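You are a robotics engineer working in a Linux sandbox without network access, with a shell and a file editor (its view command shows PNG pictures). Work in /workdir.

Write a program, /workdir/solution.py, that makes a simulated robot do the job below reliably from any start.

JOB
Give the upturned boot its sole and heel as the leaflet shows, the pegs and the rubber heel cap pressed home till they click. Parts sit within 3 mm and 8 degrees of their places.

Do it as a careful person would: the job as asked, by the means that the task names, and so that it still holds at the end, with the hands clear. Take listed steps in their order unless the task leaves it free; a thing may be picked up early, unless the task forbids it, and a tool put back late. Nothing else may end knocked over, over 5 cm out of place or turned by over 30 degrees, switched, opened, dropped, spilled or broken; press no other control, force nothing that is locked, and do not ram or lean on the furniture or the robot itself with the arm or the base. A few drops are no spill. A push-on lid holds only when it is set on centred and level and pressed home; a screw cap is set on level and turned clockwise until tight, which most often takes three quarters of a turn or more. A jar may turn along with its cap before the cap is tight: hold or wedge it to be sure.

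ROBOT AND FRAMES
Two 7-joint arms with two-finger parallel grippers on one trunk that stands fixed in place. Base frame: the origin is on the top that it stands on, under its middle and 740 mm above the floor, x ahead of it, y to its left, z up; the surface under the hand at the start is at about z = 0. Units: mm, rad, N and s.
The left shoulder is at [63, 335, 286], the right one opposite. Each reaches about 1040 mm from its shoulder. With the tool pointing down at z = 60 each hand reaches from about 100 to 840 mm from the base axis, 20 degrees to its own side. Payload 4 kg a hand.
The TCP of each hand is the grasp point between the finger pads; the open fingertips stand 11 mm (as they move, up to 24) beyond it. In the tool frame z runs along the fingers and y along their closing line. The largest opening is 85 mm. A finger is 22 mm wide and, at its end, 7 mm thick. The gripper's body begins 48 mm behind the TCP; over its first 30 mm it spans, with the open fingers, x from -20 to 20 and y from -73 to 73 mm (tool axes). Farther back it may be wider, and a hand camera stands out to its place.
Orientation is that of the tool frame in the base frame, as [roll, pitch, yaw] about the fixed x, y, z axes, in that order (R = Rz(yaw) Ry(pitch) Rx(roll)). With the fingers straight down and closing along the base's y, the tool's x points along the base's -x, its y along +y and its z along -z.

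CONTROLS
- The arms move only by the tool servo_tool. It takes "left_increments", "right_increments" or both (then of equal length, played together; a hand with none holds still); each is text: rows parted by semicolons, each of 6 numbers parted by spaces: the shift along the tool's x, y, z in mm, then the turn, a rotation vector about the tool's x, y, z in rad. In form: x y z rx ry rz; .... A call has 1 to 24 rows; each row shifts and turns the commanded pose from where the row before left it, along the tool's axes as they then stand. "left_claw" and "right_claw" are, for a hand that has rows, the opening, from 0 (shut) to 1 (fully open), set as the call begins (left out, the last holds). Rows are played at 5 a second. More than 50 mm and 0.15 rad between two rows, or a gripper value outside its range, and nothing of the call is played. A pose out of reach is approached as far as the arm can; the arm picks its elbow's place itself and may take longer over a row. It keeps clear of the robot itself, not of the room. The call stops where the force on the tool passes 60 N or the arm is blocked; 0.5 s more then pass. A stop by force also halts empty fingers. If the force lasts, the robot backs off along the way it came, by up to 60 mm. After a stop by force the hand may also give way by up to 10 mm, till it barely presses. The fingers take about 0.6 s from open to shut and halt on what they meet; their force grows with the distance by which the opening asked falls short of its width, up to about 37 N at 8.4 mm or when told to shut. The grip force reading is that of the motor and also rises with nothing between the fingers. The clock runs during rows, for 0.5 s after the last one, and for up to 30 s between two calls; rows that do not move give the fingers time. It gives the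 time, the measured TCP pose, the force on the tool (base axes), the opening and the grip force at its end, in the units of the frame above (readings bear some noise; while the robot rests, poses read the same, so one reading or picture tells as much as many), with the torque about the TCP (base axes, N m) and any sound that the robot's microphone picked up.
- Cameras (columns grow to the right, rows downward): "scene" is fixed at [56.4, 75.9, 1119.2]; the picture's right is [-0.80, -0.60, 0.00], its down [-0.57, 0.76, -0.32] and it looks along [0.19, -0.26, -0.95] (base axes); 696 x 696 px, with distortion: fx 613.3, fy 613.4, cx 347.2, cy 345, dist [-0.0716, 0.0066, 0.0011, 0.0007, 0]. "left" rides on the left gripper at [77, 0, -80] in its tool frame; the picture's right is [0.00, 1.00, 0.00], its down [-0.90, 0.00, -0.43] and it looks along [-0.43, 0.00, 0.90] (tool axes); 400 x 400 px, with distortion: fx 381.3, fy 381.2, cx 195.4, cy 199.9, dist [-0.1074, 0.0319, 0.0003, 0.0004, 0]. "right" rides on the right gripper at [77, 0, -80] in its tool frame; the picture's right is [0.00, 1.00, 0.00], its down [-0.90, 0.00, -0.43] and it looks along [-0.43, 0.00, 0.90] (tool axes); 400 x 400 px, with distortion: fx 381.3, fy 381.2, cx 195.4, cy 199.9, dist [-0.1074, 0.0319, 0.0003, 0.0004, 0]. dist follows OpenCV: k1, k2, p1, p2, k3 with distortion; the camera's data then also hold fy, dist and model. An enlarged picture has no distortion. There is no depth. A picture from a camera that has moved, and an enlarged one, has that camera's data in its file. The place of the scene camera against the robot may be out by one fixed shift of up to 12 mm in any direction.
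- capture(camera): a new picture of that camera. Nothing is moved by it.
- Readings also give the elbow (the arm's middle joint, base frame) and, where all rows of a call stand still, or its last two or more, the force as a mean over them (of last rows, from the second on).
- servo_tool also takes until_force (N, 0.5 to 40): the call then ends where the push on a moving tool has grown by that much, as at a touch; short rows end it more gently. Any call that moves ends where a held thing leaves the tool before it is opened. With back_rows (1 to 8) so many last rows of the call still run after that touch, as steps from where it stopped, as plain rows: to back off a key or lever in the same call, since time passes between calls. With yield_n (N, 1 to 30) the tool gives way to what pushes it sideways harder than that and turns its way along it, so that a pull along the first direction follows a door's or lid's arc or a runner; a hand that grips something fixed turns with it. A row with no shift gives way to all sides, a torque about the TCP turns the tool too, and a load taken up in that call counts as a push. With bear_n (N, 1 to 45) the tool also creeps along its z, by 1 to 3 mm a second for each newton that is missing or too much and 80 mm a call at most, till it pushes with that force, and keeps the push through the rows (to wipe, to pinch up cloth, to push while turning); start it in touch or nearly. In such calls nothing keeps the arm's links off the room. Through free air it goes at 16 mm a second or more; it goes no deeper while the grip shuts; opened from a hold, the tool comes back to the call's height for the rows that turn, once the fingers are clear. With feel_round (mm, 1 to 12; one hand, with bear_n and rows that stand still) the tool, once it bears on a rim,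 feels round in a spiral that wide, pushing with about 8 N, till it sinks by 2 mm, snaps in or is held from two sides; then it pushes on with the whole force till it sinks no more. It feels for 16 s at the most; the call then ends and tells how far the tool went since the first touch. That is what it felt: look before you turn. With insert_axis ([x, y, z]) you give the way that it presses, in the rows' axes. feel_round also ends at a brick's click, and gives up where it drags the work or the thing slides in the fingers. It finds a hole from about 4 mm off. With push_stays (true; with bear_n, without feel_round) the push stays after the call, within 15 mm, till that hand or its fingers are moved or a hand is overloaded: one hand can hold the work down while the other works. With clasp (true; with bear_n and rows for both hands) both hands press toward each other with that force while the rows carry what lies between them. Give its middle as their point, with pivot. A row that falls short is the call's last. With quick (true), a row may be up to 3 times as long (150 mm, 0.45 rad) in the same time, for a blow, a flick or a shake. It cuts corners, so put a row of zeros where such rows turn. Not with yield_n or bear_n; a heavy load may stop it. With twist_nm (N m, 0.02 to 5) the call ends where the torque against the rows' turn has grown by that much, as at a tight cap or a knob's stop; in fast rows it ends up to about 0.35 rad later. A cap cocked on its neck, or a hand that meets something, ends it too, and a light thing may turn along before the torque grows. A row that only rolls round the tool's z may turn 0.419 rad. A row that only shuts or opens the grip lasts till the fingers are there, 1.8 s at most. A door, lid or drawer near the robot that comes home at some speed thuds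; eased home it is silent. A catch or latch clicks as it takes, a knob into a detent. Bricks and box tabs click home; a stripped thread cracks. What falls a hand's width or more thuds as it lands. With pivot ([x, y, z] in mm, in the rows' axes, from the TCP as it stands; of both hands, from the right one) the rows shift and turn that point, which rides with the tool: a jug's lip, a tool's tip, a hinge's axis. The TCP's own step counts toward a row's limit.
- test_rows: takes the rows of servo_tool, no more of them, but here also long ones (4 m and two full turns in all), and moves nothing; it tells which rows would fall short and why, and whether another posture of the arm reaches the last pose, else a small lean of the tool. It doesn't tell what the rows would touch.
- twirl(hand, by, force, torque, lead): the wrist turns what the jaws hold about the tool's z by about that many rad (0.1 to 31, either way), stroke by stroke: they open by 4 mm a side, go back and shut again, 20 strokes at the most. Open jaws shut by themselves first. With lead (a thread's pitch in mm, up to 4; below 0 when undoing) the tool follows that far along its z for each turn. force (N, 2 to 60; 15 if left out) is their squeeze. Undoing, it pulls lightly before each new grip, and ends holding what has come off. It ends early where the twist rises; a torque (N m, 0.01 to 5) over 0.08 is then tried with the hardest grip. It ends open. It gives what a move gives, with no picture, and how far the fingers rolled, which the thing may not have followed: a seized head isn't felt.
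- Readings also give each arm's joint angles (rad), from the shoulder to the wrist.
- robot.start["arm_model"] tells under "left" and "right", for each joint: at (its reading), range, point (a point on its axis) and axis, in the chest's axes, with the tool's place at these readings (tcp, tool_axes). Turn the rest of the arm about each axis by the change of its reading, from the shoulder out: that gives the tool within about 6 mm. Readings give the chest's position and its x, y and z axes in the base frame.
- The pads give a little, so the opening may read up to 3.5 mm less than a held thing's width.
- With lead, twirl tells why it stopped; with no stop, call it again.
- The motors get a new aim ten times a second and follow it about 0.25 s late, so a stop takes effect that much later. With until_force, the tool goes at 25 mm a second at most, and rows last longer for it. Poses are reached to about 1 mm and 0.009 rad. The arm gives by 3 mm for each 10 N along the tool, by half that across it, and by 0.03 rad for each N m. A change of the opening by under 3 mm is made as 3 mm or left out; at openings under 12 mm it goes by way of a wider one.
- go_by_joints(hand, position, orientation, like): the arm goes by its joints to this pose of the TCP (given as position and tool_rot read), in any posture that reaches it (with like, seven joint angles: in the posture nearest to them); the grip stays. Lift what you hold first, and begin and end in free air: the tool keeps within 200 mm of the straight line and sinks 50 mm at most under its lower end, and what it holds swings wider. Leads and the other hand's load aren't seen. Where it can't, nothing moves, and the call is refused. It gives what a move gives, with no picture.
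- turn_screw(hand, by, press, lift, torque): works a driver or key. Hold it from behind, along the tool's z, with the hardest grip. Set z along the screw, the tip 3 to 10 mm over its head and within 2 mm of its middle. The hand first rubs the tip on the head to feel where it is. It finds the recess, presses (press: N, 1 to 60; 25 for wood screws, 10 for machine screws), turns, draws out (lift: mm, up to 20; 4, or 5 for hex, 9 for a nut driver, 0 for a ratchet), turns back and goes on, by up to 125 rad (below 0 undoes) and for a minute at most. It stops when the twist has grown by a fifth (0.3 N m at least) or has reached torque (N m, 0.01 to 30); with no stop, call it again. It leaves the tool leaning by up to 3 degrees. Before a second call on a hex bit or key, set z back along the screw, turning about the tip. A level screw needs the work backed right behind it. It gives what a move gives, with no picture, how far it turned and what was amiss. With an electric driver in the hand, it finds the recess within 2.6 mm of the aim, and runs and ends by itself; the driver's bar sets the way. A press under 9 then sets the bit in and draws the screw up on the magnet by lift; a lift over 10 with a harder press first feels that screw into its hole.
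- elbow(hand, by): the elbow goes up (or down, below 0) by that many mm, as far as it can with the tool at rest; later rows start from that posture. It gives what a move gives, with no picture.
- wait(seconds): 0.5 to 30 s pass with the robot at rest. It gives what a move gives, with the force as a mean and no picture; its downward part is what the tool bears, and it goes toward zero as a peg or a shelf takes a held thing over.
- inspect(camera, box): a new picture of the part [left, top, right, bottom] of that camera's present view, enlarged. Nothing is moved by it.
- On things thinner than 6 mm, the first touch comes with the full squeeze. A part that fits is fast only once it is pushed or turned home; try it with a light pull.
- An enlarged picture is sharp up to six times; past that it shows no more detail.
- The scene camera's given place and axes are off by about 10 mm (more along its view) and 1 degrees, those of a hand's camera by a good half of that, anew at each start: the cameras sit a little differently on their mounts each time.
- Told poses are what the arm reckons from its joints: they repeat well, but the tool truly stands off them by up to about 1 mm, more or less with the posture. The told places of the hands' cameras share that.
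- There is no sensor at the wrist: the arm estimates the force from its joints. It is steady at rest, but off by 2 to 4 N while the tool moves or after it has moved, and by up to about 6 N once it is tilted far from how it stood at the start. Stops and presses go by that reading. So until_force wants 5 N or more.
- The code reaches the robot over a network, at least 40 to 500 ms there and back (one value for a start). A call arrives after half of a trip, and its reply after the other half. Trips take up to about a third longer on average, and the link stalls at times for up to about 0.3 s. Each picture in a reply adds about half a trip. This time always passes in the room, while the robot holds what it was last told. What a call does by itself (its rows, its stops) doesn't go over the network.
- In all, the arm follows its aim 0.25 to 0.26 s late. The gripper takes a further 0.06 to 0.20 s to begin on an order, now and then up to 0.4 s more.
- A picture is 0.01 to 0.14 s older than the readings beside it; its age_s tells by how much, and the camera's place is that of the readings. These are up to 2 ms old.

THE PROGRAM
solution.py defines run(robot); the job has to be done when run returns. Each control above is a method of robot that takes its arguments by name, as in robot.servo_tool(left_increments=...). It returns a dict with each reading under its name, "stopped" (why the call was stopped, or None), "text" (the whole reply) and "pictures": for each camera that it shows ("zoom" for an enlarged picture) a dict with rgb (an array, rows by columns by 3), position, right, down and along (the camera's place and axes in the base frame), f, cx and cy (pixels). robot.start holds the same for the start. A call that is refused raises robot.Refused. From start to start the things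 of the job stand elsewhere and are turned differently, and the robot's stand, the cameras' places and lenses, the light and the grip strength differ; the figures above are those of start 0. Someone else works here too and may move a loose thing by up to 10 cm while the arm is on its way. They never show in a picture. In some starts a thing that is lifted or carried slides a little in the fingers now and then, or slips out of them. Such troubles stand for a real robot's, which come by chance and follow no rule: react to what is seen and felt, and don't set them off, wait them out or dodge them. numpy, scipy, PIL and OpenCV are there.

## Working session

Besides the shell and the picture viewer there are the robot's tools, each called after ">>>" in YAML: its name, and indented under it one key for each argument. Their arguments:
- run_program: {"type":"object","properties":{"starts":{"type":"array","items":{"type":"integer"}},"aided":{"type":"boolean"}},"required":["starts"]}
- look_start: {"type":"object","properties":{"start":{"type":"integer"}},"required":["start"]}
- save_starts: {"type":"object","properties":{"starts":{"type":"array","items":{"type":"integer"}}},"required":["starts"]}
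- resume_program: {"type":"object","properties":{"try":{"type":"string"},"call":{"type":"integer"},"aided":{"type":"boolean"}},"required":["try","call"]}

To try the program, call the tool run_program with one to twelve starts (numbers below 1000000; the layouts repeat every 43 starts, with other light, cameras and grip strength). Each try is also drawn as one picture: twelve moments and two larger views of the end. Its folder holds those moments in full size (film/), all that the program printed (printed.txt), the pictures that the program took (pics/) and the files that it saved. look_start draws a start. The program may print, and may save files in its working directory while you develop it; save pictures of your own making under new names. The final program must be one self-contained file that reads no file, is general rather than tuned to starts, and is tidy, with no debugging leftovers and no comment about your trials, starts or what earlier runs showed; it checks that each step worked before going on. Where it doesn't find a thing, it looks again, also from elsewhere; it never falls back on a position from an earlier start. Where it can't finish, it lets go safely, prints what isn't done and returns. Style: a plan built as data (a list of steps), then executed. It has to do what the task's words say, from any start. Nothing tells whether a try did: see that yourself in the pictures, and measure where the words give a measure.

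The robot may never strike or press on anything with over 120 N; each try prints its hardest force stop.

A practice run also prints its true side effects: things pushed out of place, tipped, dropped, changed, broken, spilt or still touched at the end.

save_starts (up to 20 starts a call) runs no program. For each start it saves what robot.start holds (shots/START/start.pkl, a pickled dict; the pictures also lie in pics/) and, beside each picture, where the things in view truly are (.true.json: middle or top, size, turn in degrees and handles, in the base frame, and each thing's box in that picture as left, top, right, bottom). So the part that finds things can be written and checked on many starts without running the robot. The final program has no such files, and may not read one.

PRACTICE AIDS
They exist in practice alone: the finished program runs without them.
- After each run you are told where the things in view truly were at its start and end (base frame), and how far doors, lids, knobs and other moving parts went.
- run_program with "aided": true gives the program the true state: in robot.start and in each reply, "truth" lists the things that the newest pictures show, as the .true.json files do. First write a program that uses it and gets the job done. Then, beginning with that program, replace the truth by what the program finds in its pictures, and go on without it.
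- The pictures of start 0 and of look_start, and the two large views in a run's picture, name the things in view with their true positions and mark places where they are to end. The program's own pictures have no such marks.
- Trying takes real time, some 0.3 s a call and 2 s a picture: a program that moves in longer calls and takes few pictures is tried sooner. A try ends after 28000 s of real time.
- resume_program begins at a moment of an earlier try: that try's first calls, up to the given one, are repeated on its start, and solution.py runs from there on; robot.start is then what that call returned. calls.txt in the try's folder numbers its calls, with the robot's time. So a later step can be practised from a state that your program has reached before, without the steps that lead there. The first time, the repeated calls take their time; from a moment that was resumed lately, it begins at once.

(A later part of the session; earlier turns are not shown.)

```bash
cd /workdir; cat dev/p5_*.py dev/p6_*.py dev/p8_*.py
```

```text
# --------------------------------------------------------------------------------------------------------- workbench

SURVEY = [("left", move(400, 130, 470) @ downward(0, 10 * DEGREE)),
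          ("right", move(310, -280, 470) @ downward(0, 20 * DEGREE)),
          ("left", move(330, 230, 470) @ downward(-90 * DEGREE, 12 * DEGREE)),
          ("right", move(330, -120, 470) @ downward(0, 10 * DEGREE)),
          ("left", move(250, 100, 470) @ downward(40 * DEGREE, 20 * DEGREE)),
          ("right", move(300, -60, 470) @ downward(60 * DEGREE, 25 * DEGREE))]
# Yaw against the arm's own direction, pitch and distance of the views by which a camera is trued on the boot: three of
# the far ones first, then the near ones, which are like those at work.
FAR_VIEWS = [(0, 25, 300), (0, -5, 220), (-75, 45, 240), (0, 50, 240), (75, 25, 220), (-40, 30, 240), (40, 0, 240)]
NEAR_VIEWS = [(-140, 0, 150), (-90, 25, 160), (-45, 0, 145), (0, 30, 160), (45, 0, 145), (90, 25, 160), (140, 0, 150)]
PARKED = [(180, 310, -8), (270, 330, 0), (400, 400, 10), (380, 660, 40)]        # reach, height and pitch of an idle hand
TABLE_GRID = np.array(list(product(np.arange(-240.0, 640, 80), np.arange(-680.0, 700, 80), [10.0])))
VIEW_DOUBT = doubt(0.3, 0.3, 0.3, 0.002, 0.002, 0.002)      # between two poses of an arm


class Bench:
    """The two arms and what they know of the table."""

    def __init__(self, robot):
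        self.robot = robot
        self.left, self.right = Arm(robot, "left"), Arm(robot, "right")
        self.arms = {"left": self.left, "right": self.right}
        self.room = Room([self.left.linkage.shoulder, self.right.linkage.shoulder])
        for arm, other in ((self.left, self.right), (self.right, self.left)):
            arm.room, arm.other = self.room, other
        self.boots = {}         # the boot's pose as each arm measures it
        self.overviews = []
        self.unseen = TABLE_GRID
        self.searched = []      # where the part that is being looked for is not
        self.active = self.right

    def take_in(self, picture):
        """Learns the boot's place and the room's bounds from a wide picture, and keeps it for finding parts."""
        picture.lens.learn_hue(picture)
        self.overviews.append(picture)
        if self.room.boot is None:
            for hint in spot(BOOT, picture, SEAT_HEIGHT + 5, count=1):
                found = fit(BOOT, [picture], hint.pose, doubt(10, 10, 10, 0.01, 0.01, 0.1), 6)
                if hint.score > 0.55 and found.support > 0.7:
                    self.room.boot = found.pose
        self.room.note(picture)
        clear, inside = picture.sample(cv2.erode(picture.clear, np.ones((25, 25)), borderValue=0), TABLE_GRID[:, None])
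        rays = np.linspace(TABLE_GRID, picture.camera[:3, 3], 16)[1:]
        unhidden = self.room.body_distance(rays.reshape(-1, 3)).reshape(15, -1).min(0) > 0
        seen = TABLE_GRID[(clear[:, 0] > 0.9) & inside[:, 0] & unhidden]
        self.unseen = self.unseen[length(self.unseen[:, None] - seen).min(1, initial=99) > 1]
        return picture

    def explore(self, near):
        """Looks at the nearest stretch of table that has not been seen lately. Tells whether there was one."""
        places = self.unseen[self.room.distance(self.unseen) > -25]
        if len(places):
            nearest = places[np.argmin(length(places - near))]
            self.unseen = self.unseen[length(self.unseen - nearest) > 90]
            arm = self.view(places[length(places - nearest) < 170].mean(0), 380, 40) or self.view(nearest, 300, 30)
            if arm:
                self.take_in(arm.look())
        return len(places) > 0

    def survey(self):
        """Looks over the table from high up. Tells whether the boot and the leaflet were found."""
        for arm in self.arms.values():
            arm.lens.learn_hue(arm.first_view)
        for index, (name, tool) in enumerate(SURVEY):
            arm = self.arms[name]
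            if index < 3 or self.room.leaflet is None:
                if not arm.reach(tool):
                    self.make_way(arm, tool[:3, 3])
                    arm.travel(tool)
                self.take_in(arm.look())
        for arm in self.arms.values():
            self.room.note(arm.first_view)
        return self.room.leaflet is not None

    def redraw(self):
        """Maps the room anew from the wide pictures, which tell places better once the cameras are trued."""
        self.room.table = self.room.paper_edge = np.empty((0, 2))
        for picture in self.overviews + [self.left.first_view, self.right.first_view]:
            self.room.note(picture)

    def make_way(self, arm, *places):
        """Parks the other arm well away from the places where an arm is going to work."""
        self.active, idle = arm, arm.other

        def distance(angles):
            balls = idle.balls(angles, idle.width)
            rods = [(place * [1, 1, 0], place * [1, 1, 0] + 700 * UP) for place in places]
            rods += [(top, arm.linkage.shoulder + 400 * UP) for _, top in rods]
            return min(np.min(rod_distance(balls[:, :3], *rod) - balls[:, 3]) for rod in rods)

        choices = [(min(distance(idle.angles), 260), None)]
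        for yaw, (reach, height, pitch) in product(np.arange(-120, 121, 15), PARKED):
            tool = move(*idle.linkage.shoulder[:2], height, yaw=yaw * DEGREE) @ move(reach) @ downward(0, pitch * DEGREE)
            angles = idle.posture(tool, 25) if choices[0][0] < 240 else None
            if angles is not None:
                choices.append((min(distance(angles), 260) - 12 * np.abs(angles - idle.angles).max() - 10, tool))
        for _, tool in sorted(choices, key=lambda choice: -choice[0]):
            if tool is None or idle.reach(tool):
                return

    def view(self, point, distance, margin=12):
        """Brings a camera to look at a point. Gives its arm, or None."""
        def effort(arm):
            return abs(length(point[:2] - arm.linkage.shoulder[:2]) - 350) + 120 * (arm is not self.active)

        for arm in sorted(self.arms.values(), key=effort):
            self.make_way(arm, point)
            if arm.view(point, distance, margin=margin):
                return arm
        return None

    def true_camera(self, arm):
        """Measures the boot from several sides, which tells both its pose and how the camera sits on the hand."""
        boot, sightings = self.room.boot, []
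        self.make_way(arm, boot[:3, 3], apply(boot, 2 * BOOT.middle))
        outward = np.arctan2(*(boot[:2, 3] - arm.linkage.shoulder[:2])[::-1])
        for view in FAR_VIEWS + NEAR_VIEWS:
            near, (yaw, pitch, distance) = view in NEAR_VIEWS, view
            middle = apply(boot, (40, 0, 0) if near else BOOT.middle)
            tool = arm.viewpoint(middle, distance, outward + yaw * DEGREE, pitch * DEGREE)
            if near != (len(sightings) >= 3) or arm.posture(tool) is None or not arm.reach(tool):
                continue
            picture = arm.look()
            hints = [] if near else spot(BOOT, picture, middle[2], middle, 30, count=1)
            guess, spread = hints[0].pose if hints else boot, 3 if near else 10
            found = fit(BOOT, [picture], guess, doubt(spread, spread, spread, 0.03, 0.03, 0.05), 4 if near else 6)
            if found.support > 0.75:
                sightings.append((picture.told, inverse(picture.camera) @ found.pose, found.doubt + VIEW_DOUBT))
                boot, arm.lens.error = reconcile(sightings, boot)
                self.room.boot = boot
        self.boots[arm.name] = boot
        return len(sightings) >= 5


def reconcile(sightings, boot):
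    """The pose of the level boot and the error of the camera's mount that agree best with sightings of the boot."""
    about = move(*BOOT.middle)

    def unpack(values):
        return move(*values[:3], yaw=values[3]), nudge(values[4:])

    def misfits(values):
        frame, error = unpack(values)
        parts = [np.linalg.solve(np.linalg.cholesky(spread), gap(told @ error @ seen @ about, frame @ about))
                 for told, seen, spread in sightings]
        return np.concatenate(parts + [values[4:] / np.repeat([6, 0.01], 3), [(values[2] - SEAT_HEIGHT) / 0.7]])

    start = np.r_[boot[:3, 3], heading(boot), np.zeros(6)]
    return unpack(least_squares(misfits, start, x_scale=[1, 1, 1, 0.01] + [1] * 3 + [0.01] * 3).x)


# ----------------------------------------------------------------------------------------------------- finding parts

# shape is the part as it shows; side is 1 where it lies right way up and -1 where it lies upside down.
Sighting = namedtuple("Sighting", "shape side pose doubt pictures")
PEDESTAL = 17.0         # height at which the small parts are laid out
TILTS = [(0, 0), (0, 0.3), (0, -0.3), (0.3, 0), (-0.3, 0)]


def corners(shape, frame, margin):
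    """The corners of a box round a posed shape."""
    points = shape.edges(shape.middle + [300, 0, 100])[0]
    return apply(frame, list(product(*zip(points.min(0) - margin, points.max(0) + margin))))


def tilted(shape, frame, **angles):
    return frame @ move(*shape.middle, **angles) @ move(*-shape.middle)


def guesses(shape, level):
    """Poses, with their doubts, in which a plate may lie where its colour was seen."""
    if shape is PEG_BLOCK:
        yield level, doubt(5, 5, 0.3, 0.005, 0.005, 0.1)
    elif shape.arched:
        for pitch, yaw in product((0, -0.3, 0.3), (0, np.pi)):
            yield tilted(shape, level, yaw=yaw, pitch=pitch), doubt(10, 10, 15, 0.25, 0.25, 0.1)
    else:
        yield level, doubt(5, 5, 10, 0.01, 0.01, 0.1)
        for roll, pitch in TILTS:
            yield tilted(shape, level, roll=roll, pitch=pitch), doubt(5, 5, 10, 0.2, 0.2, 0.2)


def readings(shape, picture, point, radius):
    """The ways in which a loose part may lie near a point, by the colours in a picture."""
    if shape is PEG:
        looks = [(LYING_PEG, LYING, doubt(8, 4, 4, 0.1, 0.05, 0.01)), (STANDING_PEG, move(), doubt(4, 4, 5, 0.01, 0.01, 0.01))]
        if point[2] > 100:
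            looks = [(outline, LYING, doubt(3, 4, 4, 0.1, 0.1, 0.01)) for outline in (PEG_ON_BOOT, LYING_PEG)]
        for outline, placing, spread in looks:
            for hint in spot(outline, picture, point[2] + outline.top - 10, point, radius):
                yield from [Sighting(PEG, 1, hint.pose @ placing, spread, [])] * (hint.score > 0.25)
    else:
        for side in (1, -1) if shape.arched else (1,):
            model = shape if side > 0 else shape.reshaped(1, side)
            for hint in spot(model, picture, point[2], point, radius, count=2):
                if hint.score > 0.3:
                    yield from (Sighting(model, side, *guess, []) for guess in guesses(model, hint.pose))


def recognise(room, shape, picture, point, radius):
    """The reading of a picture that its edges bear out best, or None. The likelier readings come first."""
    best, support = None, 0.5 if shape is PEG and point[2] > 100 else 0.7
    for reading in readings(shape, picture, point, radius):
        found = fit(reading.shape, [picture], reading.pose, reading.doubt, 3 + shape.size / 30)
        overhang = shape.size / 2 if len(shape.holes) else 3
        if found.support > support and room.bears(apply(found.pose, reading.shape.inner), overhang):
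            best, support = reading._replace(pose=found.pose), found.support + (0.03 if shape.arched else 0.12)
        if support > 0.93:
            break
    return best


def examine(bench, arm, shape, point):
    """Looks for a loose part near a point, and measures it in an enlarged picture. Gives the sighting or None."""
    rough = recognise(bench.room, shape, bench.take_in(arm.look()), point, 90 if shape.arched or point[2] > 100 else 50)
    if rough is None:
        return None
    picture = arm.look(corners(rough.shape, rough.pose, 10))
    spread = rough.doubt + doubt(0, 0, 0, 0.02, 0.02, 0)
    found = fit(rough.shape, [picture], rough.pose, spread, 3)
    ray = picture.camera[:3, 3] - apply(found.pose, rough.shape.middle)
    lowest = apply(found.pose, rough.shape.inner)[:, 2].min()
    sunk = max((2 if lowest < 100 else SEAT_HEIGHT - 3) - lowest, 0)
    frame = move(*sunk * ray / ray[2]) @ found.pose
    return rough._replace(pose=frame, doubt=spread, pictures=[picture]) if found.support > 0.6 else None


def second_look(arm, found):
    """A small part that has tumbled may lie at any height and slope, which takes a view from another side to tell."""
    shape, _, frame, spread, pictures = found
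    middle = apply(frame, shape.middle)
    ray = unit(middle - pictures[0].camera[:3, 3])
    if shape.arched or not arm.view(middle, 190, unlike=ray):
        return found
    pictures, spread = pictures + [arm.look(corners(shape, frame, 22))], spread + doubt(0, 0, 0, 0.2, 0.2, 0)
    support = 0.6
    for (roll, pitch), depth in product(TILTS, (0, 8, -8)):
        both = fit(shape, pictures, move(*depth * ray) @ tilted(shape, frame, roll=roll, pitch=pitch), spread, 4)
        if both.support > support:
            found, support = found._replace(pose=both.pose, doubt=spread, pictures=pictures), both.support + 0.04
        if support > 0.97:
            break
    return found


def with_side(found):
    """The sighting of a small plate that has tumbled, with the side that it shows: the shank's back has no rib, the
    cap's has holes, and a lift's outline is not quite the same on both sides."""
    shape, _, frame, spread, pictures = found
    if shape is SHANK:
        over = relief(pictures[0], frame @ move(z=2.5), 15, 4.3) < 0.02
    elif shape is CAP:
        over = relief(pictures[0], frame @ move(HOLES[0][0], 0, CAP.top), 1.5, 18) > 0.07
    elif shape in (BROWN_LIFT, CREAM_LIFT, RED_LIFT):
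        right, wrong = (fit(model, pictures, frame, spread, 2).misfit for model in (shape, shape.reshaped(1, -1)))
        over = wrong < 0.85 * right
    else:
        over = False
    return found._replace(shape=shape.reshaped(1, -1), side=-1) if over else found


def leads(bench, shape, places):
    """Points where a plate may lie: the given ones, then what pictures hint at, with new pictures as they run out."""
    height = PEDESTAL + shape.thickness if 40 < shape.size < 100 else max(shape.top, 12)
    read, faint = [], []
    yield from places
    while True:
        unread = [picture for picture in bench.overviews if picture not in read]
        if unread:
            read.append(unread[-1])
            hints = [hint for hint in spot(shape, unread[-1], height) if hint.score > 0.3]
            faint = sorted(faint + [hint for hint in hints if hint.score <= 0.6], key=lambda hint: hint.score)[-5:]
            yield from (apply(hint.pose, shape.middle) for hint in hints if hint.score > 0.6)
        elif faint:
            yield apply(faint.pop().pose, shape.middle)
        elif not bench.explore(places[0] if places else bench.room.boot[:3, 3]):
            return


def search(bench, shape, points):
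    """Looks closely at one point after another until a loose part is found. Gives its sighting or None."""
    for point in points:
        new = all(shape is not sought or length(point - other) > 45 for sought, other in bench.searched)
        if new and bench.room.distance(point[None])[0] > -25:
            arm = bench.view(point, 190 + 0.55 * shape.size)
            bench.searched.append((shape, point))
            found = arm and examine(bench, arm, shape, point)
            if found:
                return found
    return None


def above_block(points):
    return points[..., 2] > 14


def above_hole(points):
    return points[..., 2] > PEG_DEPTH


def peg_in_block(bench):
    """The sighting of a peg that stands in the block, or None."""
    block = search(bench, PEG_BLOCK, leads(bench, PEG_BLOCK, []))
    if block is None:
        return None
    picture, slots = block.pictures[-1], [block.pose @ move(x, 0, 4.0) for x in (-40, 0, 40)]
    likeness = picture.likeness(PEG.colour)
    slots = [slot for slot in slots if picture.sample(likeness, apply(slot, PEG.inner[12:])[:, None])[0].mean() > 0.25]
    slot = max(slots, key=lambda slot: length(slot[:3, 3] - bench.right.linkage.shoulder), default=None)
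    return None if slot is None else Sighting(PEG, 1, slot, doubt(1, 1, 0.7, 0.015, 0.015, 0.01), [])


def locate(bench, shape, places, mistakes):
    """Finds a loose part, first at the places where it was last known to be, but not where it was mistaken twice."""
    bench.searched = [(shape, place) for place in mistakes if np.sum(length(mistakes - place) < 45) > 1]
    if shape is PEG:
        found = (search(bench, PEG, places) or peg_in_block(bench)
                 or search(bench, PEG, leads(bench, LYING_PEG, places)))
    else:
        found = search(bench, shape, leads(bench, shape, places))
    if found is None:
        mistakes.clear()
        bench.unseen = TABLE_GRID
        raise Trouble("it was not found")
    return found
ATTEMPTS = 16


def persist(name, attempt, *arguments):
    """Repeats an attempt until it tells of success."""
    for _ in range(ATTEMPTS):
        try:
            if attempt(*arguments):
                return
        except Trouble as trouble:
            print(f"{name}: {trouble}")
        except (ValueError, IndexError, cv2.error) as error:
            print(f"{name}: what was seen made no sense ({error})")
    raise Trouble(f"{name} did not succeed")


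def prepare(bench):
    persist("the survey of the table", bench.survey)
    for arm in (bench.left, bench.right):
        try:
            persist(f"truing the {arm.name} camera", bench.true_camera, arm)
        except Trouble:
            del bench.arms[arm.name]
            bench.active = arm.other
    if not bench.arms:
        raise Trouble("neither camera could be trued on the boot")
    bench.redraw()


def execute(bench, plan):
    """Carries out the steps in their order. Gives the fitter that was at work last, and the steps that are not done."""
    for number, step in enumerate(plan):
        fitter = Fitter(bench, step)
        try:
            persist(step.name, step.work, fitter)
        except Trouble:
            return fitter, plan[number:]
        if step.shape is PEG:
            bench.room.pegs.append(step.seat[:2, 3])
    return fitter, []


def run(robot):
    bench, undone = Bench(robot), PLAN
    try:
        prepare(bench)
        fitter, undone = execute(bench, PLAN)
        fitter.recover()
        if fitter.held is not None:
            fitter.set_down()
        bench.active.line(raised(bench.active.aim, 60), until_force=10)
    except Trouble as trouble:
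        print(f"Stopped: {trouble}.")
    print(f"Not done: {', '.join(step.name for step in undone)}." if undone else "The sole and the heel are fitted.")
```

```bash
cd /workdir; sed -n 1,340p dev/p7_*.py
```

```text
# ------------------------------------------------------------------------------------------------------------- grips

# tool: the tool's pose in the part's frame; squeeze: how far the fingers are sent under the part's width; slant: the
# angle by which one is deeper than the other; skew: the angle by which they have to turn the part as they close.
Grip = namedtuple("Grip", "tool width pitch cost squeeze slant skew", defaults=(20.0, 0.0, 0.0))
PITCHES = (0, 10, -10, 20, -20, 32, -32, 45, 60)
HOVER = 45.0            # how far the hand stands back from a part while it measures it
PLAY = 9.0              # how much wider than a part the fingers open
PAD_HALF_WIDTH = 11.0
BOARD = 10.5            # height of the boards on the table
SOLE_BALANCE = 82.0     # where a sole balances
FARTHEST_HOLD = 126.0   # from the rear hole, for putting a sole on the pegs
REGRIP = 7.0            # the cost of having to set a part down and take it again
GIVE = 0.8              # how far the arm's aim has to go for each newton of push
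SWERVE = 0.33           # how far an upright hand that pushes down swerves from its shoulder, for each mm that it gives


def grips_at(site, yaws, width, cost=0.0, pitches=PITCHES):
    """Grips whose fingertips reach down to a site of a part, and no further."""
    grips = []
    for yaw, pitch in product(yaws, pitches):
        shift = PAD_HALF_WIDTH * np.clip(pitch / 25, -1, 1)
        rise = (PAD_HALF_WIDTH - abs(shift)) * abs(np.sin(pitch * DEGREE))
        tool = site @ move(z=rise) @ downward(yaw * DEGREE, pitch * DEGREE) @ move(shift, 0, -fingertip(width))
        grips.append(Grip(tool, width, pitch, cost))
    return grips


def grips_across(shape, x, height, cost=0.0):
    """Grips from side to side of a plate, with the fingertips at a height over its underside.

    Fingertips that slope up toward where the plate widens tend to ride over it, which costs more.
    """
    rim = shape.points[shape.walls > 0]
    behind, sides, ahead = (rim[np.abs(rim[:, 0] - x - shift) < 0.7 * PAD_HALF_WIDTH, 1] for shift in (-5, 0, 5))
    taper = (np.ptp(ahead) - np.ptp(behind)) / 20
    low, middle, high = shape.arched * arch(x + np.array([-1, 0, 1]) * PAD_HALF_WIDTH)
    site = move(x, (sides.max() + sides.min()) / 2, middle + height, pitch=np.arctan2(low - high, 2 * PAD_HALF_WIDTH))
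    return [grip._replace(cost=cost + (grip.pitch and 8 * max(taper * np.cos(yaw * DEGREE) / np.tan(grip.pitch * DEGREE), 0)))
            for yaw in (0, 180) for grip in grips_at(site, [yaw], np.ptp(sides))]


def grips_along(shape, height, cost=0.0):
    """Grips from end to end of a plate."""
    return grips_at(move(shape.middle[0], 0, height), (90, -90), shape.size, cost)


def peg_grips(_, frame):
    """A lying peg is best taken by one end. One that has rolled against something is fetched out as it can be had."""
    def lying(x, y, yaws, width, pitches):
        return grips_at(inverse(LYING) @ move(x, y, -1.5), yaws, width, pitches=pitches)

    if frame[2, 2] > 0.7:
        return grips_at(move(z=PEG_LENGTH - 20.5), range(0, 360, 15), 2 * PEG_RADIUS, pitches=PITCHES[:7])
    grips = [grip for x in (-12, 12, 0) for grip in lying(x, 0, (0, 180), 2 * PEG_RADIUS, PITCHES[:8])]
    grips += [skewed(grip, LYING, skew * DEGREE) for skew in (35, -35) for grip in lying(0, 0, (0, 180), 18, PITCHES[:7])]
    grips += [grip for y in (-9.5, 9.5) for grip in lying(0, y, (90, -90), PEG_LENGTH, [0])]
    return grips + lying(0, 0, (90, -90), PEG_LENGTH, PITCHES[1:8] + (26, -26))


def shank_grips(shape, frame):
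    """Off its pedestal, level fingertips tend to ride over it, while the corners of tilted ones catch its thin plate."""
    grips = grips_across(shape, 0, -1) + grips_across(shape, -14, -1, 3) + grips_across(shape, 14, -1, 3)
    riding = 4.5 * (abs(frame[2, 3] - PEDESTAL) > 3)
    return [grip._replace(cost=grip.cost + riding * (abs(grip.pitch) < 15)) for grip in grips + grips_along(shape, -1, 4)]


def cork_grips(shape, _):
    return grips_across(shape, 0, 1.2) + grips_along(shape, 1.2)


def sole_grips(shape, _):
    """Best at the heel, with the holes between the fingers; the toe serves only to move the sole elsewhere."""
    sites = ((14, 0), (24, 0.5), (5, 1.5), (42, 3), (60, 4), (82, 4), (112, 4), (135, 6), (148, 9))
    return [grip for x, cost in sites for grip in grips_across(shape, x, -1.5, cost)]


def soft_sole_grips(shape, _):
    """A soft sole is held weakly, so best at its middle; far from there it needs a harder squeeze."""
    offsets = (0, -10, 10, -22, 22, -40, 38, -65, 53, 68)
    return [grip._replace(squeeze=np.clip(abs(x) + 5, 20, 0.7 * grip.width)) for x in offsets
            for grip in grips_across(shape, SOLE_BALANCE + x, -2.5, abs(x) / 9)]


def forepart_grips(shape, _):
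    return grips_across(shape, 112, -2.5)


def heel_grips(shape, _):
    return grips_along(shape, 0.8) + grips_across(shape, 22, 0.8, 4)


def pad_corners(tool, width):
    return apply(tool, list(product((-PAD_HALF_WIDTH, PAD_HALF_WIDTH), (-width / 2, width / 2), [fingertip(width)])))


def release_height(step, tool, width):
    """How far over its seat a part is let go so that the fingertips stay clear; tool is given in the seat's frame."""
    tips = pad_corners(tool, width)
    return max(step.rim + 0.6 - np.min(tips[:, 2] - step.shape.arched * arch(tips[:, 0])), 0)


def taking(bench, step, frame, grip):
    """The tool's pose for a grip on a lying part, lifted where the fingertips would meet the table or the boot."""
    tool = frame @ grip.tool
    if frame[2, 3] > SEAT_HEIGHT - 10 and step.entry > step.rim:
        return raised(tool, release_height(step, inverse(bench.room.boot @ step.seat) @ tool, grip.width))
    return raised(tool, max(-pad_corners(tool, grip.width)[:, 2].min(), 0))


def approach(tool, distance):
    """The pose from which the tool comes down to a low one."""
    return raised(backed(tool, distance), distance * max(0.9 + tool[2, 2], 0))


def crowding(room, picture, bare, tool, width):
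    """A cost for what of a hand would come down low over anything but bare table, which is given as an image."""
    sides = np.outer((1, -1), (width + PLAY) / 2 + np.array([0, 5, 10])).ravel()
    tips = apply(tool, list(product((-10, 0, 10), sides, [fingertip(width)])))
    covered = 1 - picture.sample(bare, (tips * [1, 1, 0] + BOARD * UP)[:, None])[0][:, 0]
    blocked = covered * np.clip((BOARD + 1 - tips[:, 2]) / 5, 0, 1)
    body = placed(tool, hand_balls(width + PLAY)[FINGER_BALLS:])
    low = body[body[:, 2] - body[:, 3] < 0.8 * CLUTTER]
    return 6 * (blocked.max() > 0.7) + 12 * blocked.mean() + 8 * np.any(room.free_space(low) < 20)


def effort(arm, tool, width, lift):
    """A cost for an arm's work at a pose and at the lifted one that it comes from; infinite where it cannot do it.

    It grows with the twist of the joints, and where the arm comes near anything.
    """
    angles = arm.solve(tool) if tool[2, 2] < 0.2 else None
    before = None if angles is None else arm.solve(lift)
    if before is None or np.abs(angles - before).max() > 0.6:
        return np.inf
    for frame, joints in ((lift, before), (tool, angles)):
        gaps = arm.gaps(arm.balls(joints, width, frame, loaded=False), floor=0, alone=True)
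        if gaps[:, PAD_BALLS:].min() < 1.5:
            return np.inf
    return 0.25 * abs(angles[6]) + abs(angles[2]) + abs(angles[4]) + max(25 - gaps[0, FINGER_BALLS:].min(), 0) / 6


def seating(bench, arm, step, held, width):
    """The effort and the pose on the boot, of all that look alike, with which an arm puts a held part most handily."""
    choices = [(np.inf, None)]
    for twin in step.twins:
        seat, grasp = bench.boots[arm.name] @ step.seat @ twin, twin @ inverse(held)
        height, tool = release_height(step, grasp, width), seat @ inverse(held)
        if height <= (0 if step.shape is PEG else step.entry + 2) and pad_corners(grasp, width)[:, 0].mean() < FARTHEST_HOLD:
            choices.append((effort(arm, raised(tool, height), width + PLAY, raised(tool, step.entry + 20)), seat))
    return min(choices, key=first)


def levelled(grip, frame):
    """Where a plate leans from one finger to the other, grips that lean less reach deeper and keep it as it shifts."""
    closing = grip.tool[:3, 1]
    slope = np.arcsin(frame[2, :3] @ closing)
    if abs(slope) < 4 * DEGREE or grip.width < 30:
        return [grip]
    low = move(*apply(grip.tool, (0, -np.sign(slope) * grip.width / 2, fingertip(grip.width))))
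    axis = np.sign(slope) * np.cross(UP, closing)
    return [grip._replace(tool=low @ pose(turn(slant * axis)) @ inverse(low) @ grip.tool, slant=slant, cost=grip.cost + cost)
            for slant, cost in ((abs(slope) / 8, 1.5), (min(abs(slope), 10 * DEGREE), 0))]


def skewed(grip, frame, skew):
    """A grip turned a little about the vertical, which may get the hand into a tight place."""
    tip = move(*apply(grip.tool, fingertip(grip.width) * UP))
    tool = tip @ pose(turn(skew * frame[2, :3])) @ inverse(tip) @ grip.tool
    return grip._replace(tool=tool, skew=grip.skew + skew, cost=grip.cost + REGRIP * bool(skew))


def grip_choices(step, found, frame, skews=(0,)):
    """The grips for a part at a pose, with their costs. One that is upside down is to stick out from a tilted hand."""
    grips = chain.from_iterable(levelled(grip, frame) for grip in step.grips(found.shape, frame))
    for grip in (skewed(grip, frame, skew * DEGREE) for grip, skew in product(grips, skews)):
        reach = apply(inverse(grip.tool), found.shape.inner)[:, 2].max() / found.shape.size
        yield grip.cost + (abs(grip.pitch) / 8 if found.side > 0 else (60 - grip.pitch) / 4 + 4 * (1 - reach)), grip


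def best_grip(bench, step, frame, side, choices, limit=np.inf):
    """Of some (cost, arm, grip), the arm and the grip that suit best for taking a part that lies at a pose, or None.

    It costs more where the part would have to be set down again, to be taken another way.
    """
    best = None
    for cost, arm, grip in sorted(choices, key=first):
        if cost < limit:
            tool = taking(bench, step, frame, grip)
            cost += 1.5 * (arm is not bench.active) + effort(arm, tool, grip.width + PLAY, approach(tool, HOVER))
        if cost < limit and side > 0:
            cost += min(seating(bench, arm, step, inverse(tool) @ frame, grip.width)[0] / 2, REGRIP)
        if cost < limit:
            best, limit = (arm, grip), cost
    return best


# ---------------------------------------------------------------------------------------------------------- handling

MOST_MISSES = 2
DRAG = 45.0
LOOSE_DEPTH, LOOSE_LEAN = 3.4, 17 * DEGREE      # of a peg that stands in its hole and has not clicked
COMPASS = np.array([turn(number * np.pi / 6 * UP)[0] for number in range(12)])
AROUND = np.vstack([np.zeros(3), COMPASS[[0, 6, 2, 8, 4, 10]]])
SPOTS = np.array(list(product(np.arange(-200.0, 640, 30), np.arange(-660.0, 680, 30), [0.0])))


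class Fitter:
    """Carries out one step of the plan, and starts over from what it sees wherever something goes amiss."""

    def __init__(self, bench, step):
        self.bench, self.step = bench, step
        self.arm = self.grip = None
        self.found = None       # the part as it was last seen lying
        self.held = None        # its pose in the hand, while it is held
        self.misses = 0         # how often it has been brought to the boot since it was taken
        self.ring = cycle(1.4 * AROUND[1:])
        self.probes = None      # the offsets at which it is still to be felt onto the boot
        self.shifts = cycle((0, 0.9, -0.9))     # the same for letting it sink by itself
        self.places = []        # where to look for it first
        self.mistakes = []      # where it was seen, but not at a closer look
        self.downhill = None    # the way in which it sloped against its seat when it was last checked
        self.tumbled = False    # whether it has ever fallen, and may show either side
        self.used = Counter()   # how often each arm has set out to take it with each grip
        self.tried = []         # where the fingertips have been sent to take it, and what it costs to try that again
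        bench.left.balks = bench.right.balks = 0

    def fit_part(self):
        """Takes the step as far as it goes in one handling of the part. Tells whether it is done."""
        step = self.step
        self.recover()
        if self.held is None:
            if self.arm is not None and step.push and (self.arm.clicked or step.shape is PEG and self.press()):
                return True
            found = locate(self.bench, step.shape, self.places, self.mistakes)
            if self.tumbled and found.pictures:
                found = with_side(second_look(self.bench.active, found))
            self.found = found
            self.places = [apply(found.pose, found.shape.middle)]
            if found.side > 0 and not step.push and self.is_there():
                return True
            self.pick()
        seat = self.bring()
        if seat is None:
            self.set_down()
            return False
        step.lower(self, seat)
        self.places = [apply(seat, step.shape.middle)]
        self.let_go(raised(self.arm.aim, HOVER))
        return (self.arm.clicked or self.press()) if step.push else (self.check() or self.settle())

    def recover(self):
        """After a setback: finds out whether the part is still held, and takes the hand up into free air."""
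        arm = self.arm
        if arm is None:
            return
        self.bench.unseen = TABLE_GRID
        if self.held is not None:
            arm.call("wait", seconds=1)
            if not self.is_gripped():
                below = apply(arm.tool @ self.held, self.step.shape.middle) * [1, 1, 0] + 10 * UP
                self.held, arm.load, self.tumbled = None, NO_BALLS, True
                boot = apply(self.bench.room.boot, (65, 0, 12))
                self.places = [boot, below][::1 if length((below - boot)[:2]) < 70 else -1]
        balls = arm.balls(arm.angles, arm.width)
        if arm.gaps(balls).min() < min(arm.gaps(balls + [0, 0, 35, 0]).min(), 5):
            arm.line(raised(arm.aim, 35), 6, until_force=15)

    def is_gripped(self):
        return self.arm.grip_force > 2 and 2.5 < self.arm.width < self.grip.width + 4

    def is_squashed(self):
        return self.step.shape is OUTSOLE and self.is_gripped() and self.arm.width < self.grip.width - 12

    def is_there(self):
        """Whether the part that has just been found is on its seat already, as a slanting look from close by tells."""
        middle = apply(self.bench.room.boot @ self.step.seat, self.step.shape.middle)
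        if length((self.places[0] - middle) * [1, 1, 0.4]) > 7:
            return False
        self.arm = self.bench.active
        return self.arm.view(middle, 130 + self.step.shape.size / 3, (-10, 0, 10, 55)) and (self.check() or self.settle())

    def choose_grip(self):
        """The arm and the grip for the part as it lies, or None."""
        found, picture = self.found, self.bench.overviews[-1]
        bare, choices = np.float32(picture.table()), []
        for cost, grip in grip_choices(self.step, found, found.pose, (0, 10, -10)):
            tool = taking(self.bench, self.step, found.pose, grip)
            tips = apply(tool, fingertip(grip.width) * UP)
            cost += sum(more for place, axis, more in self.tried
                        if length(tips - place) < max(6 + found.shape.size / 7, 2 * more) and abs(axis @ tool[:3, 1]) > 0.9)
            cost += crowding(self.bench.room, picture, bare, tool, grip.width)
            choices += [(cost + 2 * self.used[arm, grip.tool.tobytes()] + 4 * arm.balks, arm, grip)
                        for arm in self.bench.arms.values()]
        return best_grip(self.bench, self.step, found.pose, found.side, choices)

    def drag_out(self):
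        """Bears on a part that lies awkwardly with the shut fingertips, and drags it toward open table."""
        bench, room, (shape, _, frame, _, _) = self.bench, self.bench.room, self.found
        bench.left.barred, bench.right.barred, self.tried = [], [], []
        points = apply(frame, shape.inner[::3])
        ways = [way for way in DRAG * COMPASS if room.distance(points + way / 2).min() > min(room.distance(points).min(), 0) - 3]
        ways.sort(key=lambda way: -np.mean(np.minimum(room.free_space(points + way), 25)
                                           + np.minimum(room.distance(points + 2 * way + 100 * UP), 90)))
        sites = [move(*apply(frame, shape.middle + [share * shape.size, 0, 0])) for share in ((0,) if shape is PEG else (0, -0.3, 0.3))]
        for way, site in product(ways[:4], sites):
            tools = [grip.tool for grip in grips_at(site, range(0, 360, 30), 0, pitches=(0, 20, -20, -32, 45, 57))]
            cost, arm, tool = min(((sum(effort(arm, end, 0, approach(end, HOVER)) for end in (tool, move(*way) @ tool))
                                    + 8 * tool[2, 2], arm, tool) for tool, arm in product(tools, bench.arms.values())), key=first)
            if cost < np.inf:
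                self.arm = arm
                bench.make_way(arm, tool[:3, 3])
                arm.open(0)
                arm.travel(approach(tool, HOVER))
                arm.glide(approach(tool, 15), until_force=15)
                arm.line(raised(tool, -12), 2, until_force=8)
                arm.line(move(*way[:2], -4) @ arm.aim, 5, until_force=18)
                arm.line(approach(arm.aim, HOVER))
                self.places.insert(0, self.places[0] + way)
                return

    def pick(self):
        """Measures the part from just above, takes it and lifts it."""
        bench, step, (shape, _, frame, spread, pictures) = self.bench, self.step, self.found
        standing = shape is PEG and frame[2, 2] > 0.7
        low = self.places[0][2] < CLUTTER and not standing
        choice = None if low and sum(cost >= 5 for _, _, cost in self.tried) >= 3 else self.choose_grip()
        if choice is None:
            if low:
                self.drag_out()
            raise Trouble("no hand could take it where it lay")
        self.arm, self.grip = arm, grip = choice
        arm.clicked = False
        bench.make_way(arm, frame[:3, 3], bench.room.boot[:3, 3])
        tool = taking(bench, step, frame, grip)
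        self.tried.append([apply(tool, fingertip(grip.width) * UP), tool[:3, 1], 1.5])
        self.used[arm, grip.tool.tobytes()] += 1
        arm.open(grip.width + PLAY)
```

```bash
cd /workdir; sed -n 341,700p dev/p7_*.py
```

```text
        arm.travel(approach(tool, HOVER))
        pictures = pictures + [arm.look(corners(shape, frame, 8))]
        found = fit(shape, pictures, frame, spread, 4, above_block if standing else everywhere)
        if found.support < 0.5:
            self.mistakes.append(self.places[0])
            raise Trouble("it does not lie where it was seen")
        tool = taking(bench, step, found.pose, grip)
        arm.glide(approach(tool, 24), until_force=15)
        deep = int(grip.slant > 0 or self.tumbled and step.shape in (PEG, SHANK) and not standing)     # till the tips press
        touched = arm.line(raised(tool, -4 * deep), 3 - deep, until_force=8)["stopped"]
        if arm.tool[2, 3] - tool[2, 3] > 3 + deep:
            self.tried[-1][2] = 15
            raise Trouble("the fingers met something on their way down")
        if deep and touched:
            arm.line(raised(arm.aim, -3.5), 2)
        arm.open(max(grip.width - grip.squeeze, 0))
        self.held = inverse(arm.tool) @ found.pose @ grip.tool @ inverse(skewed(grip, found.pose, -grip.skew).tool)
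        self.misses, self.probes, self.found = 0, chain([np.zeros(3)], self.ring), self.found._replace(pose=found.pose)
        if self.is_squashed() and step.grips is sole_grips:
            self.step, self.tried = step._replace(grips=soft_sole_grips), [[*self.tried[-1][:2], 0]]
            if abs(grip.tool[0, 3] - SOLE_BALANCE) > 12:
                self.let_go(approach(arm.aim, 24))
                raise Trouble("it yields, and has to be taken by its middle")
        self.tried[-1][2] = 5
        if not self.is_gripped():
            self.let_go(approach(arm.aim, 24))
            raise Trouble("the fingers did not close on it")
        arm.load = np.c_[apply(self.held, shape.inner[::4]), np.full(len(shape.inner[::4]), 4)]
        self.lift()
        if arm.grip_force < 15 and not shape.arched:        # fingers that were held back by the table need a new order
            arm.open(max(grip.width - grip.squeeze, 0) + 3.5)
        self.tried[-1][2] = 1.5

    def lift(self):
        """Lifts the part. One that hangs askew on a peg is levelled first, or it would draw the peg out; one that lies
        under the boot is drawn out from there."""
        arm, step, seat = self.arm, self.step, self.bench.boots[self.arm.name] @ self.step.seat
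        holes = apply(inverse(seat) @ arm.tool @ self.held, np.c_[HOLES, np.zeros(3)])
        if step.entry > step.rim and length(holes[:, :2] - HOLES).min() < 2.5 and holes[:, 2].min() < step.entry:
            arm.line(raised(seat, min(holes[:, 2].max(), step.entry + 1)) @ inverse(self.held), 1.5, until_force=7)
        balls = placed(arm.aim, np.vstack([arm.load, hand_balls(arm.width)]))
        ways = 30 * AROUND * (balls[:, 2].min() < CLUTTER) + 45 * UP
        gaps = [min(np.min(self.bench.room.distance(balls[:, :3] + way) - balls[:, 3]), 10)
                - 50 * (arm.solve(move(*way) @ arm.aim) is None) for way in ways]
        top = move(*ways[np.argmax(gaps)]) @ arm.aim
        if length((top - arm.aim)[:2, 3]) > 1:
            arm.glide(raised(arm.aim, 10), 5)
            arm.glide(raised(top, -22), 8, until_force=15)
        arm.glide(top, 8)

    def measure(self):
        """Measures how the part sits in the fingers, where it may have slid or yielded. Tells whether it was seen."""
        arm, shape = self.arm, self.found.shape
        if self.step.shape in (OUTSOLE, CAP) and arm.width < self.grip.width - (2.5 if shape.arched else 1):
            shape = shape.reshaped(*1 + ((arm.width + 0.2) / self.grip.width - 1) * self.held[1, :2] ** 2)
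        sighted, tips = inverse(arm.told_mount) @ self.held, move(z=-fingertip(arm.width)) @ self.held @ move(*shape.middle)
        picture = arm.look(corners(shape, arm.tool @ self.held, 12))
        frame = picture.told @ sighted

        def off_the_pads(points):
            x, y, z = np.moveaxis(apply(self.held, points), -1, 0)
            return (np.abs(x) > PAD_HALF_WIDTH + 2) | (np.abs(y) < arm.width / 2 - 4) | (z > fingertip(arm.width) + 2)

        best = None
        for give in (0, 5, 12):
            if shape is PEG:
                sag = give * np.r_[arm.tool[2, :3] * [1, 0, 1], 0, 0, 0]
                spread, keep = doubt(0.3, 0.3, 0.4, 0.01, 0.01, 0.01) + np.outer(sag, sag), off_the_pads
            else:
                spread, keep = doubt(1 + give, 0.5, 0.6 + 0.6 * give, 0.015, 0.03 + 0.03 * give, 0.009), everywhere
                spread += doubt(0, 0, 20, 1, 0, 0) * self.grip.slant ** 2 + doubt(10, 0, 0, 0, 0, 0.4) * self.grip.skew ** 2
            found = fit(shape, [picture], frame, doubt_at(tips, spread), 3 + give, keep)
            best = found if best is None or found.support > max(best.support + 0.1, 0.5) else best
            if best.support > 0.8:
                break
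        self.held = inverse(arm.tool) @ (best.pose if best.support > 0.45 else frame)
        return best.support > 0.45

    def bring(self):
        """Carries the part to over its seat. Gives the seat, or None where the part has to be taken anew."""
        arm, step = self.arm, self.step
        self.misses += 1
        fit_to_go = (self.measure() or step.shape is PEG) and self.found.side > 0 and self.misses <= MOST_MISSES
        seat = seating(self.bench, arm, step, self.held, arm.width)[1] if fit_to_go else None
        if seat is not None:
            arm.travel(raised(seat @ inverse(self.held), step.entry + 20))
            if not (self.measure() or step.shape is PEG and self.is_gripped()):
                raise Trouble("it was not seen in the hand")
        return seat

    def lay(self, seat, height=0.3):
        """Lets the part down as far as the fingers allow, or to a height over its seat."""
        arm, grasp = self.arm, inverse(self.held)
        if (arm.aim @ self.held)[2, 3] - seat[2, 3] > self.step.entry + 10:
            arm.glide(raised(seat @ grasp, self.step.entry + 4), 6, until_force=8)
        arm.line(raised(seat @ grasp, max(release_height(self.step, grasp, self.grip.width), height)), 1.5, until_force=8)

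    def feel_in(self, seat):
        """Tries the pegs in their holes, straight down and then a little to each side. Gives where the part sinks in."""
        arm, step, held = self.arm, self.step, self.held
        for offset in islice(self.probes, len(AROUND)):
            place = move(*offset) @ seat
            arm.glide(raised(place @ inverse(self.held), step.entry + 3), 5, until_force=10 + 10 * any(offset))
            arm.line(raised(place @ inverse(self.held), step.entry - 7), 1.5, until_force=8)
            if not self.is_gripped() or step.shape.arched and not self.measure():
                raise Trouble("it was not seen in the hand")
            if seat[2, 3] + step.entry - (arm.tool @ self.held)[2, 3] > (1.6 if step.push else 2.4):
                return place
            if length(gap(held, self.held)[3:]) > 12 * DEGREE:
                break
        raise Trouble("the pegs did not find the holes")

    def thread(self, seat):
        """Slides the part down the pegs.

        A squashed sole's holes do not fit them: it is let go just over them, spreads, sinks, and is then squared up.
        """
        if not self.is_squashed():
            return self.lay(self.feel_in(seat))
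        self.lay(seat @ move(x=next(self.shifts)), self.step.entry + 0.8)
        self.arm.open(FULL_OPENING)
        self.lay(seat)
        self.arm.open(self.grip.width - 2)
        self.step, self.tried = self.step._replace(grips=sole_grips), []

    def push(self, tool, overshoot, give, step, **options):
        """Aims some way under a pose of the tool, and against the swerve of an arm that gives by so much."""
        inward = unit((self.arm.linkage.shoulder - tool[:3, 3])[:2])
        return self.arm.line(move(*SWERVE * give * tool[2, 2] ** 2 * inward, -overshoot) @ tool, step, **options)

    def ease_off(self, tool):
        self.arm.line(raised(tool, self.arm.tool[2, 3] - tool[2, 3]), 2, rest=2)

    def bear_down(self, tool, force):
        """Aims ever further under a pose of the tool till the part clicks. Gives the heights over it that were felt."""
        arm, heights = self.arm, []
        for overshoot in np.arange(1, GIVE * force, 2.4):
            give = max(heights[-1] + overshoot, 0) if heights else 0
            if arm.clicked or min(heights, default=0) < -2 or self.push(tool, overshoot, give, 1.2, until_force=20)["stopped"]:
                break
            heights.append(arm.tool[2, 3] - tool[2, 3])
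        return heights

    def plant(self, seat):
        """Drives a peg in with a brisk stroke, which a grip bears better than a slow one."""
        arm, tool = self.arm, self.feel_in(seat) @ inverse(self.held)
        for overshoot in (9, 13):
            if not arm.clicked:
                self.push(tool, overshoot, overshoot, 30, rest=1, quick=True)
        self.ease_off(tool)

    def cap(self, seat):
        """Pushes the cap onto the pegs as hard as the grip bears; the fingertips do the rest once it is let go."""
        tool = self.feel_in(seat) @ inverse(self.held)
        heights = self.bear_down(tool, 17)[:4]
        self.ease_off(tool)
        if not self.arm.clicked and heights and heights[-1] > max(heights[0] - 0.7, 2.5):
            raise Trouble("it did not go onto the pegs")

    def lean(self):
        """How far the top of a peg that stands loose in its hole is from its place, by two slanting looks, or None where
        no peg is seen there."""
        arm, seat = self.arm, self.bench.boots[self.arm.name] @ self.step.seat
        mouth, pictures, sight = seat @ move(z=PEG_DEPTH), [], -UP
        self.bench.make_way(arm, seat[:3, 3])
        while len(pictures) < 2 and arm.view(apply(seat, PEG.middle), 150, (-10, 0, 55, 20), unlike=sight):
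            pictures.append(arm.look(corners(PEG, seat, 14)))
            sight = pictures[-1].camera[:3, 2]
        if not pictures:
            return None
        leans = [mouth @ pose(turn(LOOSE_LEAN * way)) @ move(z=-LOOSE_DEPTH) for way in [np.zeros(3), *COMPASS]]
        spread = doubt_at(move(z=PEG_LENGTH / 2 - LOOSE_DEPTH), doubt(0.5, 0.5, 0.5, 0.08, 0.08, 0.01))
        best = max((fit(PEG, pictures, frame, spread, 4, above_hole) for frame in leans + [seat]),
                   key=lambda found: found.support - found.misfit)
        return apply(best.pose, PEG_LENGTH * UP) - apply(seat, PEG_LENGTH * UP) if best.support > 0.6 else None

    def point_at(self, height):
        """Takes the shut fingertips to over the seat. Gives the tool's pose in which they are at a height over it."""
        arm, step = self.arm, self.step
        site = self.bench.boots[arm.name] @ step.seat @ move(*step.shape.middle[:2], height)
        tools = [site @ downward(heading(arm.aim) - heading(site) + yaw * DEGREE) @ move(z=-fingertip(0))
                 for yaw in (0, 45, -45, 90, -90, 135, -135, 180)]
        tool = next((tool for tool in tools if effort(arm, tool, 0, raised(tool, HOVER)) < np.inf), tools[0])
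        arm.travel(raised(tool, HOVER))
        arm.clicked = False
        arm.glide(raised(tool, step.entry + 6), 8, opening=0, rest=3)
        return tool

    def settle(self):
        """Shoves a part that has caught on the rim of its pocket downhill: the cork by its raised edge, the thin shank
        by its back. Tells whether it then sits in the pocket."""
        if not self.step.rim:
            return False
        arm, way, tool = self.arm, self.downhill, self.point_at(self.step.rim + 0.3)
        lead = CORK.size / 2 + 5 + np.abs(way @ tool[:3, :2]) @ (PAD_HALF_WIDTH, 7) if self.step.shape is CORK else 0
        start = move(*-lead * way) @ tool
        arm.glide(raised(start, 8), 8)
        arm.line(start, 1.5, until_force=15)
        arm.line(move(*9 * way) @ start, 1, until_force=12)
        arm.glide(raised(arm.aim, 10), 5)
        arm.glide(raised(tool, HOVER), 8, opening=FULL_OPENING)
        return self.check(1.35)

    def press(self):
        """Pushes on the part with the shut fingertips, harder and harder till it clicks. Tells whether it is home.

        A peg that leans is first drawn upright by its top.
        """
        lean = self.lean() if self.step.shape is PEG else np.zeros(3)
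        if lean is None:
            self.tumbled = True
            return False
        arm, step, tool = self.arm, self.step, self.point_at(self.step.shape.top)
        if length(lean[:2]) > 2.5:
            for shift, stride in ((lean + 5 * UP, 5), (lean - 2 * UP, 1.2), ((lean[2] - 1.5) * UP, 1.2)):
                arm.line(move(*shift) @ tool, stride)
        heights = self.bear_down(tool, step.push)
        arm.line(raised(tool, HOVER), 8)
        return arm.clicked or step.shape is PEG and len(heights) > 4 and np.abs(heights).max() < 1.3

    def check(self, leniency=1.0):
        """Tells by a picture whether the part sits where it belongs. A sole may still be turned in its play."""
        shape, seat = self.step.shape, self.bench.boots[self.arm.name] @ self.step.seat
        spread = doubt(1, 1, 0.7 if shape is SHANK else 4, 0.03, 0.03, 0.04)
        found = fit(shape, [self.arm.look(corners(shape, seat, 8))], seat, spread, 3)
        miss = gap(seat @ move(*shape.middle), found.pose @ move(*shape.middle))
        self.downhill = seat[:3, :3] @ unit(np.cross(miss[3:], UP) + 1e-9)
        return (found.support > 0.7 and length(miss[:2]) < (4.5 if shape.arched else 2.3) and -4 < miss[2] < 2.2
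                and length(miss[3:]) < leniency * (2.4 if shape is SHANK else 4) * DEGREE)

    def square_up(self):
        """Closes the fingers on the foreparts of both soles, which centres them. Tells whether they lie flush."""
        bench, step = self.bench, self.step
        self.recover()
        arms = sorted(bench.arms.values(), key=lambda arm: arm is not bench.active)
        choices = [(abs(grip.pitch) / 8, grip) for grip in step.grips(step.shape, None)]
        for arm, (_, grip) in product(arms, sorted(choices, key=first)):
            tool = bench.boots[arm.name] @ step.seat @ grip.tool
            if effort(arm, tool, grip.width + PLAY, raised(tool, HOVER)) < np.inf:
                self.arm, self.grip = arm, grip
                bench.make_way(arm, tool[:3, 3])
                arm.travel(raised(tool, HOVER))
                arm.glide(tool, 5, opening=FULL_OPENING, until_force=8)
                arm.open(grip.width - 2)
                flush = arm.width < grip.width + 1.5
                self.let_go(raised(tool, HOVER))
                return flush
        raise Trouble("no hand can reach them")

    def let_go(self, retreat):
        arm = self.arm
        arm.open(max(arm.width, self.grip.width) + PLAY)
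        self.held, arm.load = None, NO_BALLS
        arm.glide(retreat)

    def resting_places(self):
        """The tool's poses for leaving the held part on bare table, the best first: as it was taken or, if it is upside
        down, on its edge and leaning so that it tips over."""
        arm, room, side = self.arm, self.bench.room, self.found.side
        spots = SPOTS[(room.free_space(SPOTS) > 20) & (room.distance(SPOTS + 30 * UP) > 40)]
        pitches = [(self.grip.pitch, 20 * (side < 0))]
        for pitch in range(-90, 0, 10) if side < 0 else ():
            lean = -(downward(0, pitch * DEGREE) @ self.held)[2, 2]
            pitches += [(pitch, 14 - 12 * lean)] * int(lean > 0.25)
        choices = []
        for (pitch, cost), yaw in product(pitches, np.arange(-6, 6) * np.pi / 6):
            tool = downward(heading(arm.aim) + yaw, pitch * DEGREE)
            balls = placed(tool, np.vstack([hand_balls(self.grip.width + PLAY)[PAD_BALLS:], arm.load]))
            bottoms, part = balls[:, 2] - balls[:, 3], slice(-len(arm.load), None)
            height = max(-bottoms[part].min() - 2, 2.5 - bottoms[:part.start].min(), -pad_corners(tool, arm.width)[:, 2].min())
            normal = (tool @ self.held)[:3, 2] * np.sign((tool @ self.held)[2, 2])
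            fallen = balls[part, :3] - np.outer(bottoms[part] - bottoms[part].min(), normal / (1 + normal[2]))
            low, need = np.vstack([balls[bottoms + height < CLUTTER, :3], fallen]), 30 + 20 * (side < 0)
            space = np.minimum(room.free_space(spots[:, None] + low).min(1), need) / need
            costs = (cost + max(bottoms[part].min() + height, 0) / 6 + 0.3 * abs(yaw) - 25 * space
                     + length(spots - arm.tool[:3, 3]) / 150)
            choices += [(cost, spot_ + height * UP, tool) for cost, spot_ in zip(costs[space > 0], spots[space > 0])]
        return (move(*place) @ tool for _, place, tool in sorted(choices, key=first))

    def is_good_rest(self, tool):
        """Whether the arm can leave the part at a pose of the tool, where it either tips over or can be taken well."""
        frame = tool @ self.held
        if effort(self.arm, tool, self.grip.width + PLAY, raised(tool, 60)) == np.inf:
            return False
        if self.step.shape is not PEG and frame[2, 2] < 0:
            return True
        choices = [(cost, arm, grip) for cost, grip in grip_choices(self.step, self.found, frame)
                   for arm in self.bench.arms.values()]
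        return best_grip(self.bench, self.step, frame, self.found.side, choices, limit=REGRIP) is not None

    def set_down(self):
        """Leaves the part where it can be taken well: on bare table or, if it is a peg from the block, in its slot."""
        arm, bench, (shape, _, taken, _, _) = self.arm, self.bench, self.found
        slot = taken @ inverse(self.held)
        slots = [raised(slot, max(PEG_BLOCK.top + 1 - pad_corners(slot, arm.width)[:, 2].min(), 0))]
        tools = chain(slots * int(shape is PEG and taken[2, 2] > 0.7), self.resting_places())
        for tool in islice(filter(self.is_good_rest, tools), 20):
            bench.make_way(arm, tool[:3, 3])
            if arm.reach(raised(tool, 60)):
                arm.line(tool, 4, until_force=7)
                self.places, self.tried = [apply(tool @ self.held, shape.middle) * [1, 1, 0] + 10 * UP], []
                return self.let_go(approach(arm.aim, 1.5 * HOVER))
        raise Trouble("there is no place to set it down")


# -------------------------------------------------------------------------------------------------------------- plan

# seat: the part's pose on the boot; twins: the turns that leave it looking the same; grips: gives the ways to take it;
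# entry: how far over the seat it first meets the boot; rim: the height of what lies under the fingers; lower: how it is
# let down; push: the most force with which it is then pressed, to make it click; work: one attempt at the step.
Step = namedtuple("Step", "name shape seat twins grips entry rim lower push work", defaults=(0, Fitter.fit_part))
HALF_TURNS = [move(), move(yaw=np.pi)]
PEG_TURNS = [move(yaw=yaw * np.pi / 12) @ end for yaw in range(24) for end in (move(), move(z=PEG_LENGTH, roll=np.pi))]


def peg_step(number):
    return Step(f"peg {number + 1}", PEG, move(*HOLES[number], -PEG_DEPTH), PEG_TURNS, peg_grips, PEG_DEPTH,
                PEG_DEPTH + 2, Fitter.plant, 22)


def layer_step(name, shape, height):
    grips = sole_grips if shape.arched else heel_grips
    return Step(name, shape, move(z=height), [move()], grips, PEG_TOP - height, 0, Fitter.thread)


PLAN = [
    peg_step(0),
    peg_step(1),
    peg_step(2),
    Step("steel shank", SHANK, move(66.5, 0, arch(66.5), pitch=-RAMP) @ move(z=-6), HALF_TURNS, shank_grips, 8, 6, Fitter.lay),
    Step("cork filler", CORK, move(118.2, 2.9, arch(118) - 4), HALF_TURNS, cork_grips, 4, 4, Fitter.lay),
    layer_step("leather midsole", MIDSOLE, 0),
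    layer_step("rubber outsole", OUTSOLE, 4),
    layer_step("brown heel lift", BROWN_LIFT, 8.5),
    layer_step("cream heel lift", CREAM_LIFT, 12.9),
    layer_step("red heel lift", RED_LIFT, 17.3),
    layer_step("alignment of the soles", MIDSOLE, 0)._replace(grips=forepart_grips, work=Fitter.square_up),
    layer_step("rubber heel cap", CAP, 21.7)._replace(lower=Fitter.cap, push=36),
]
```

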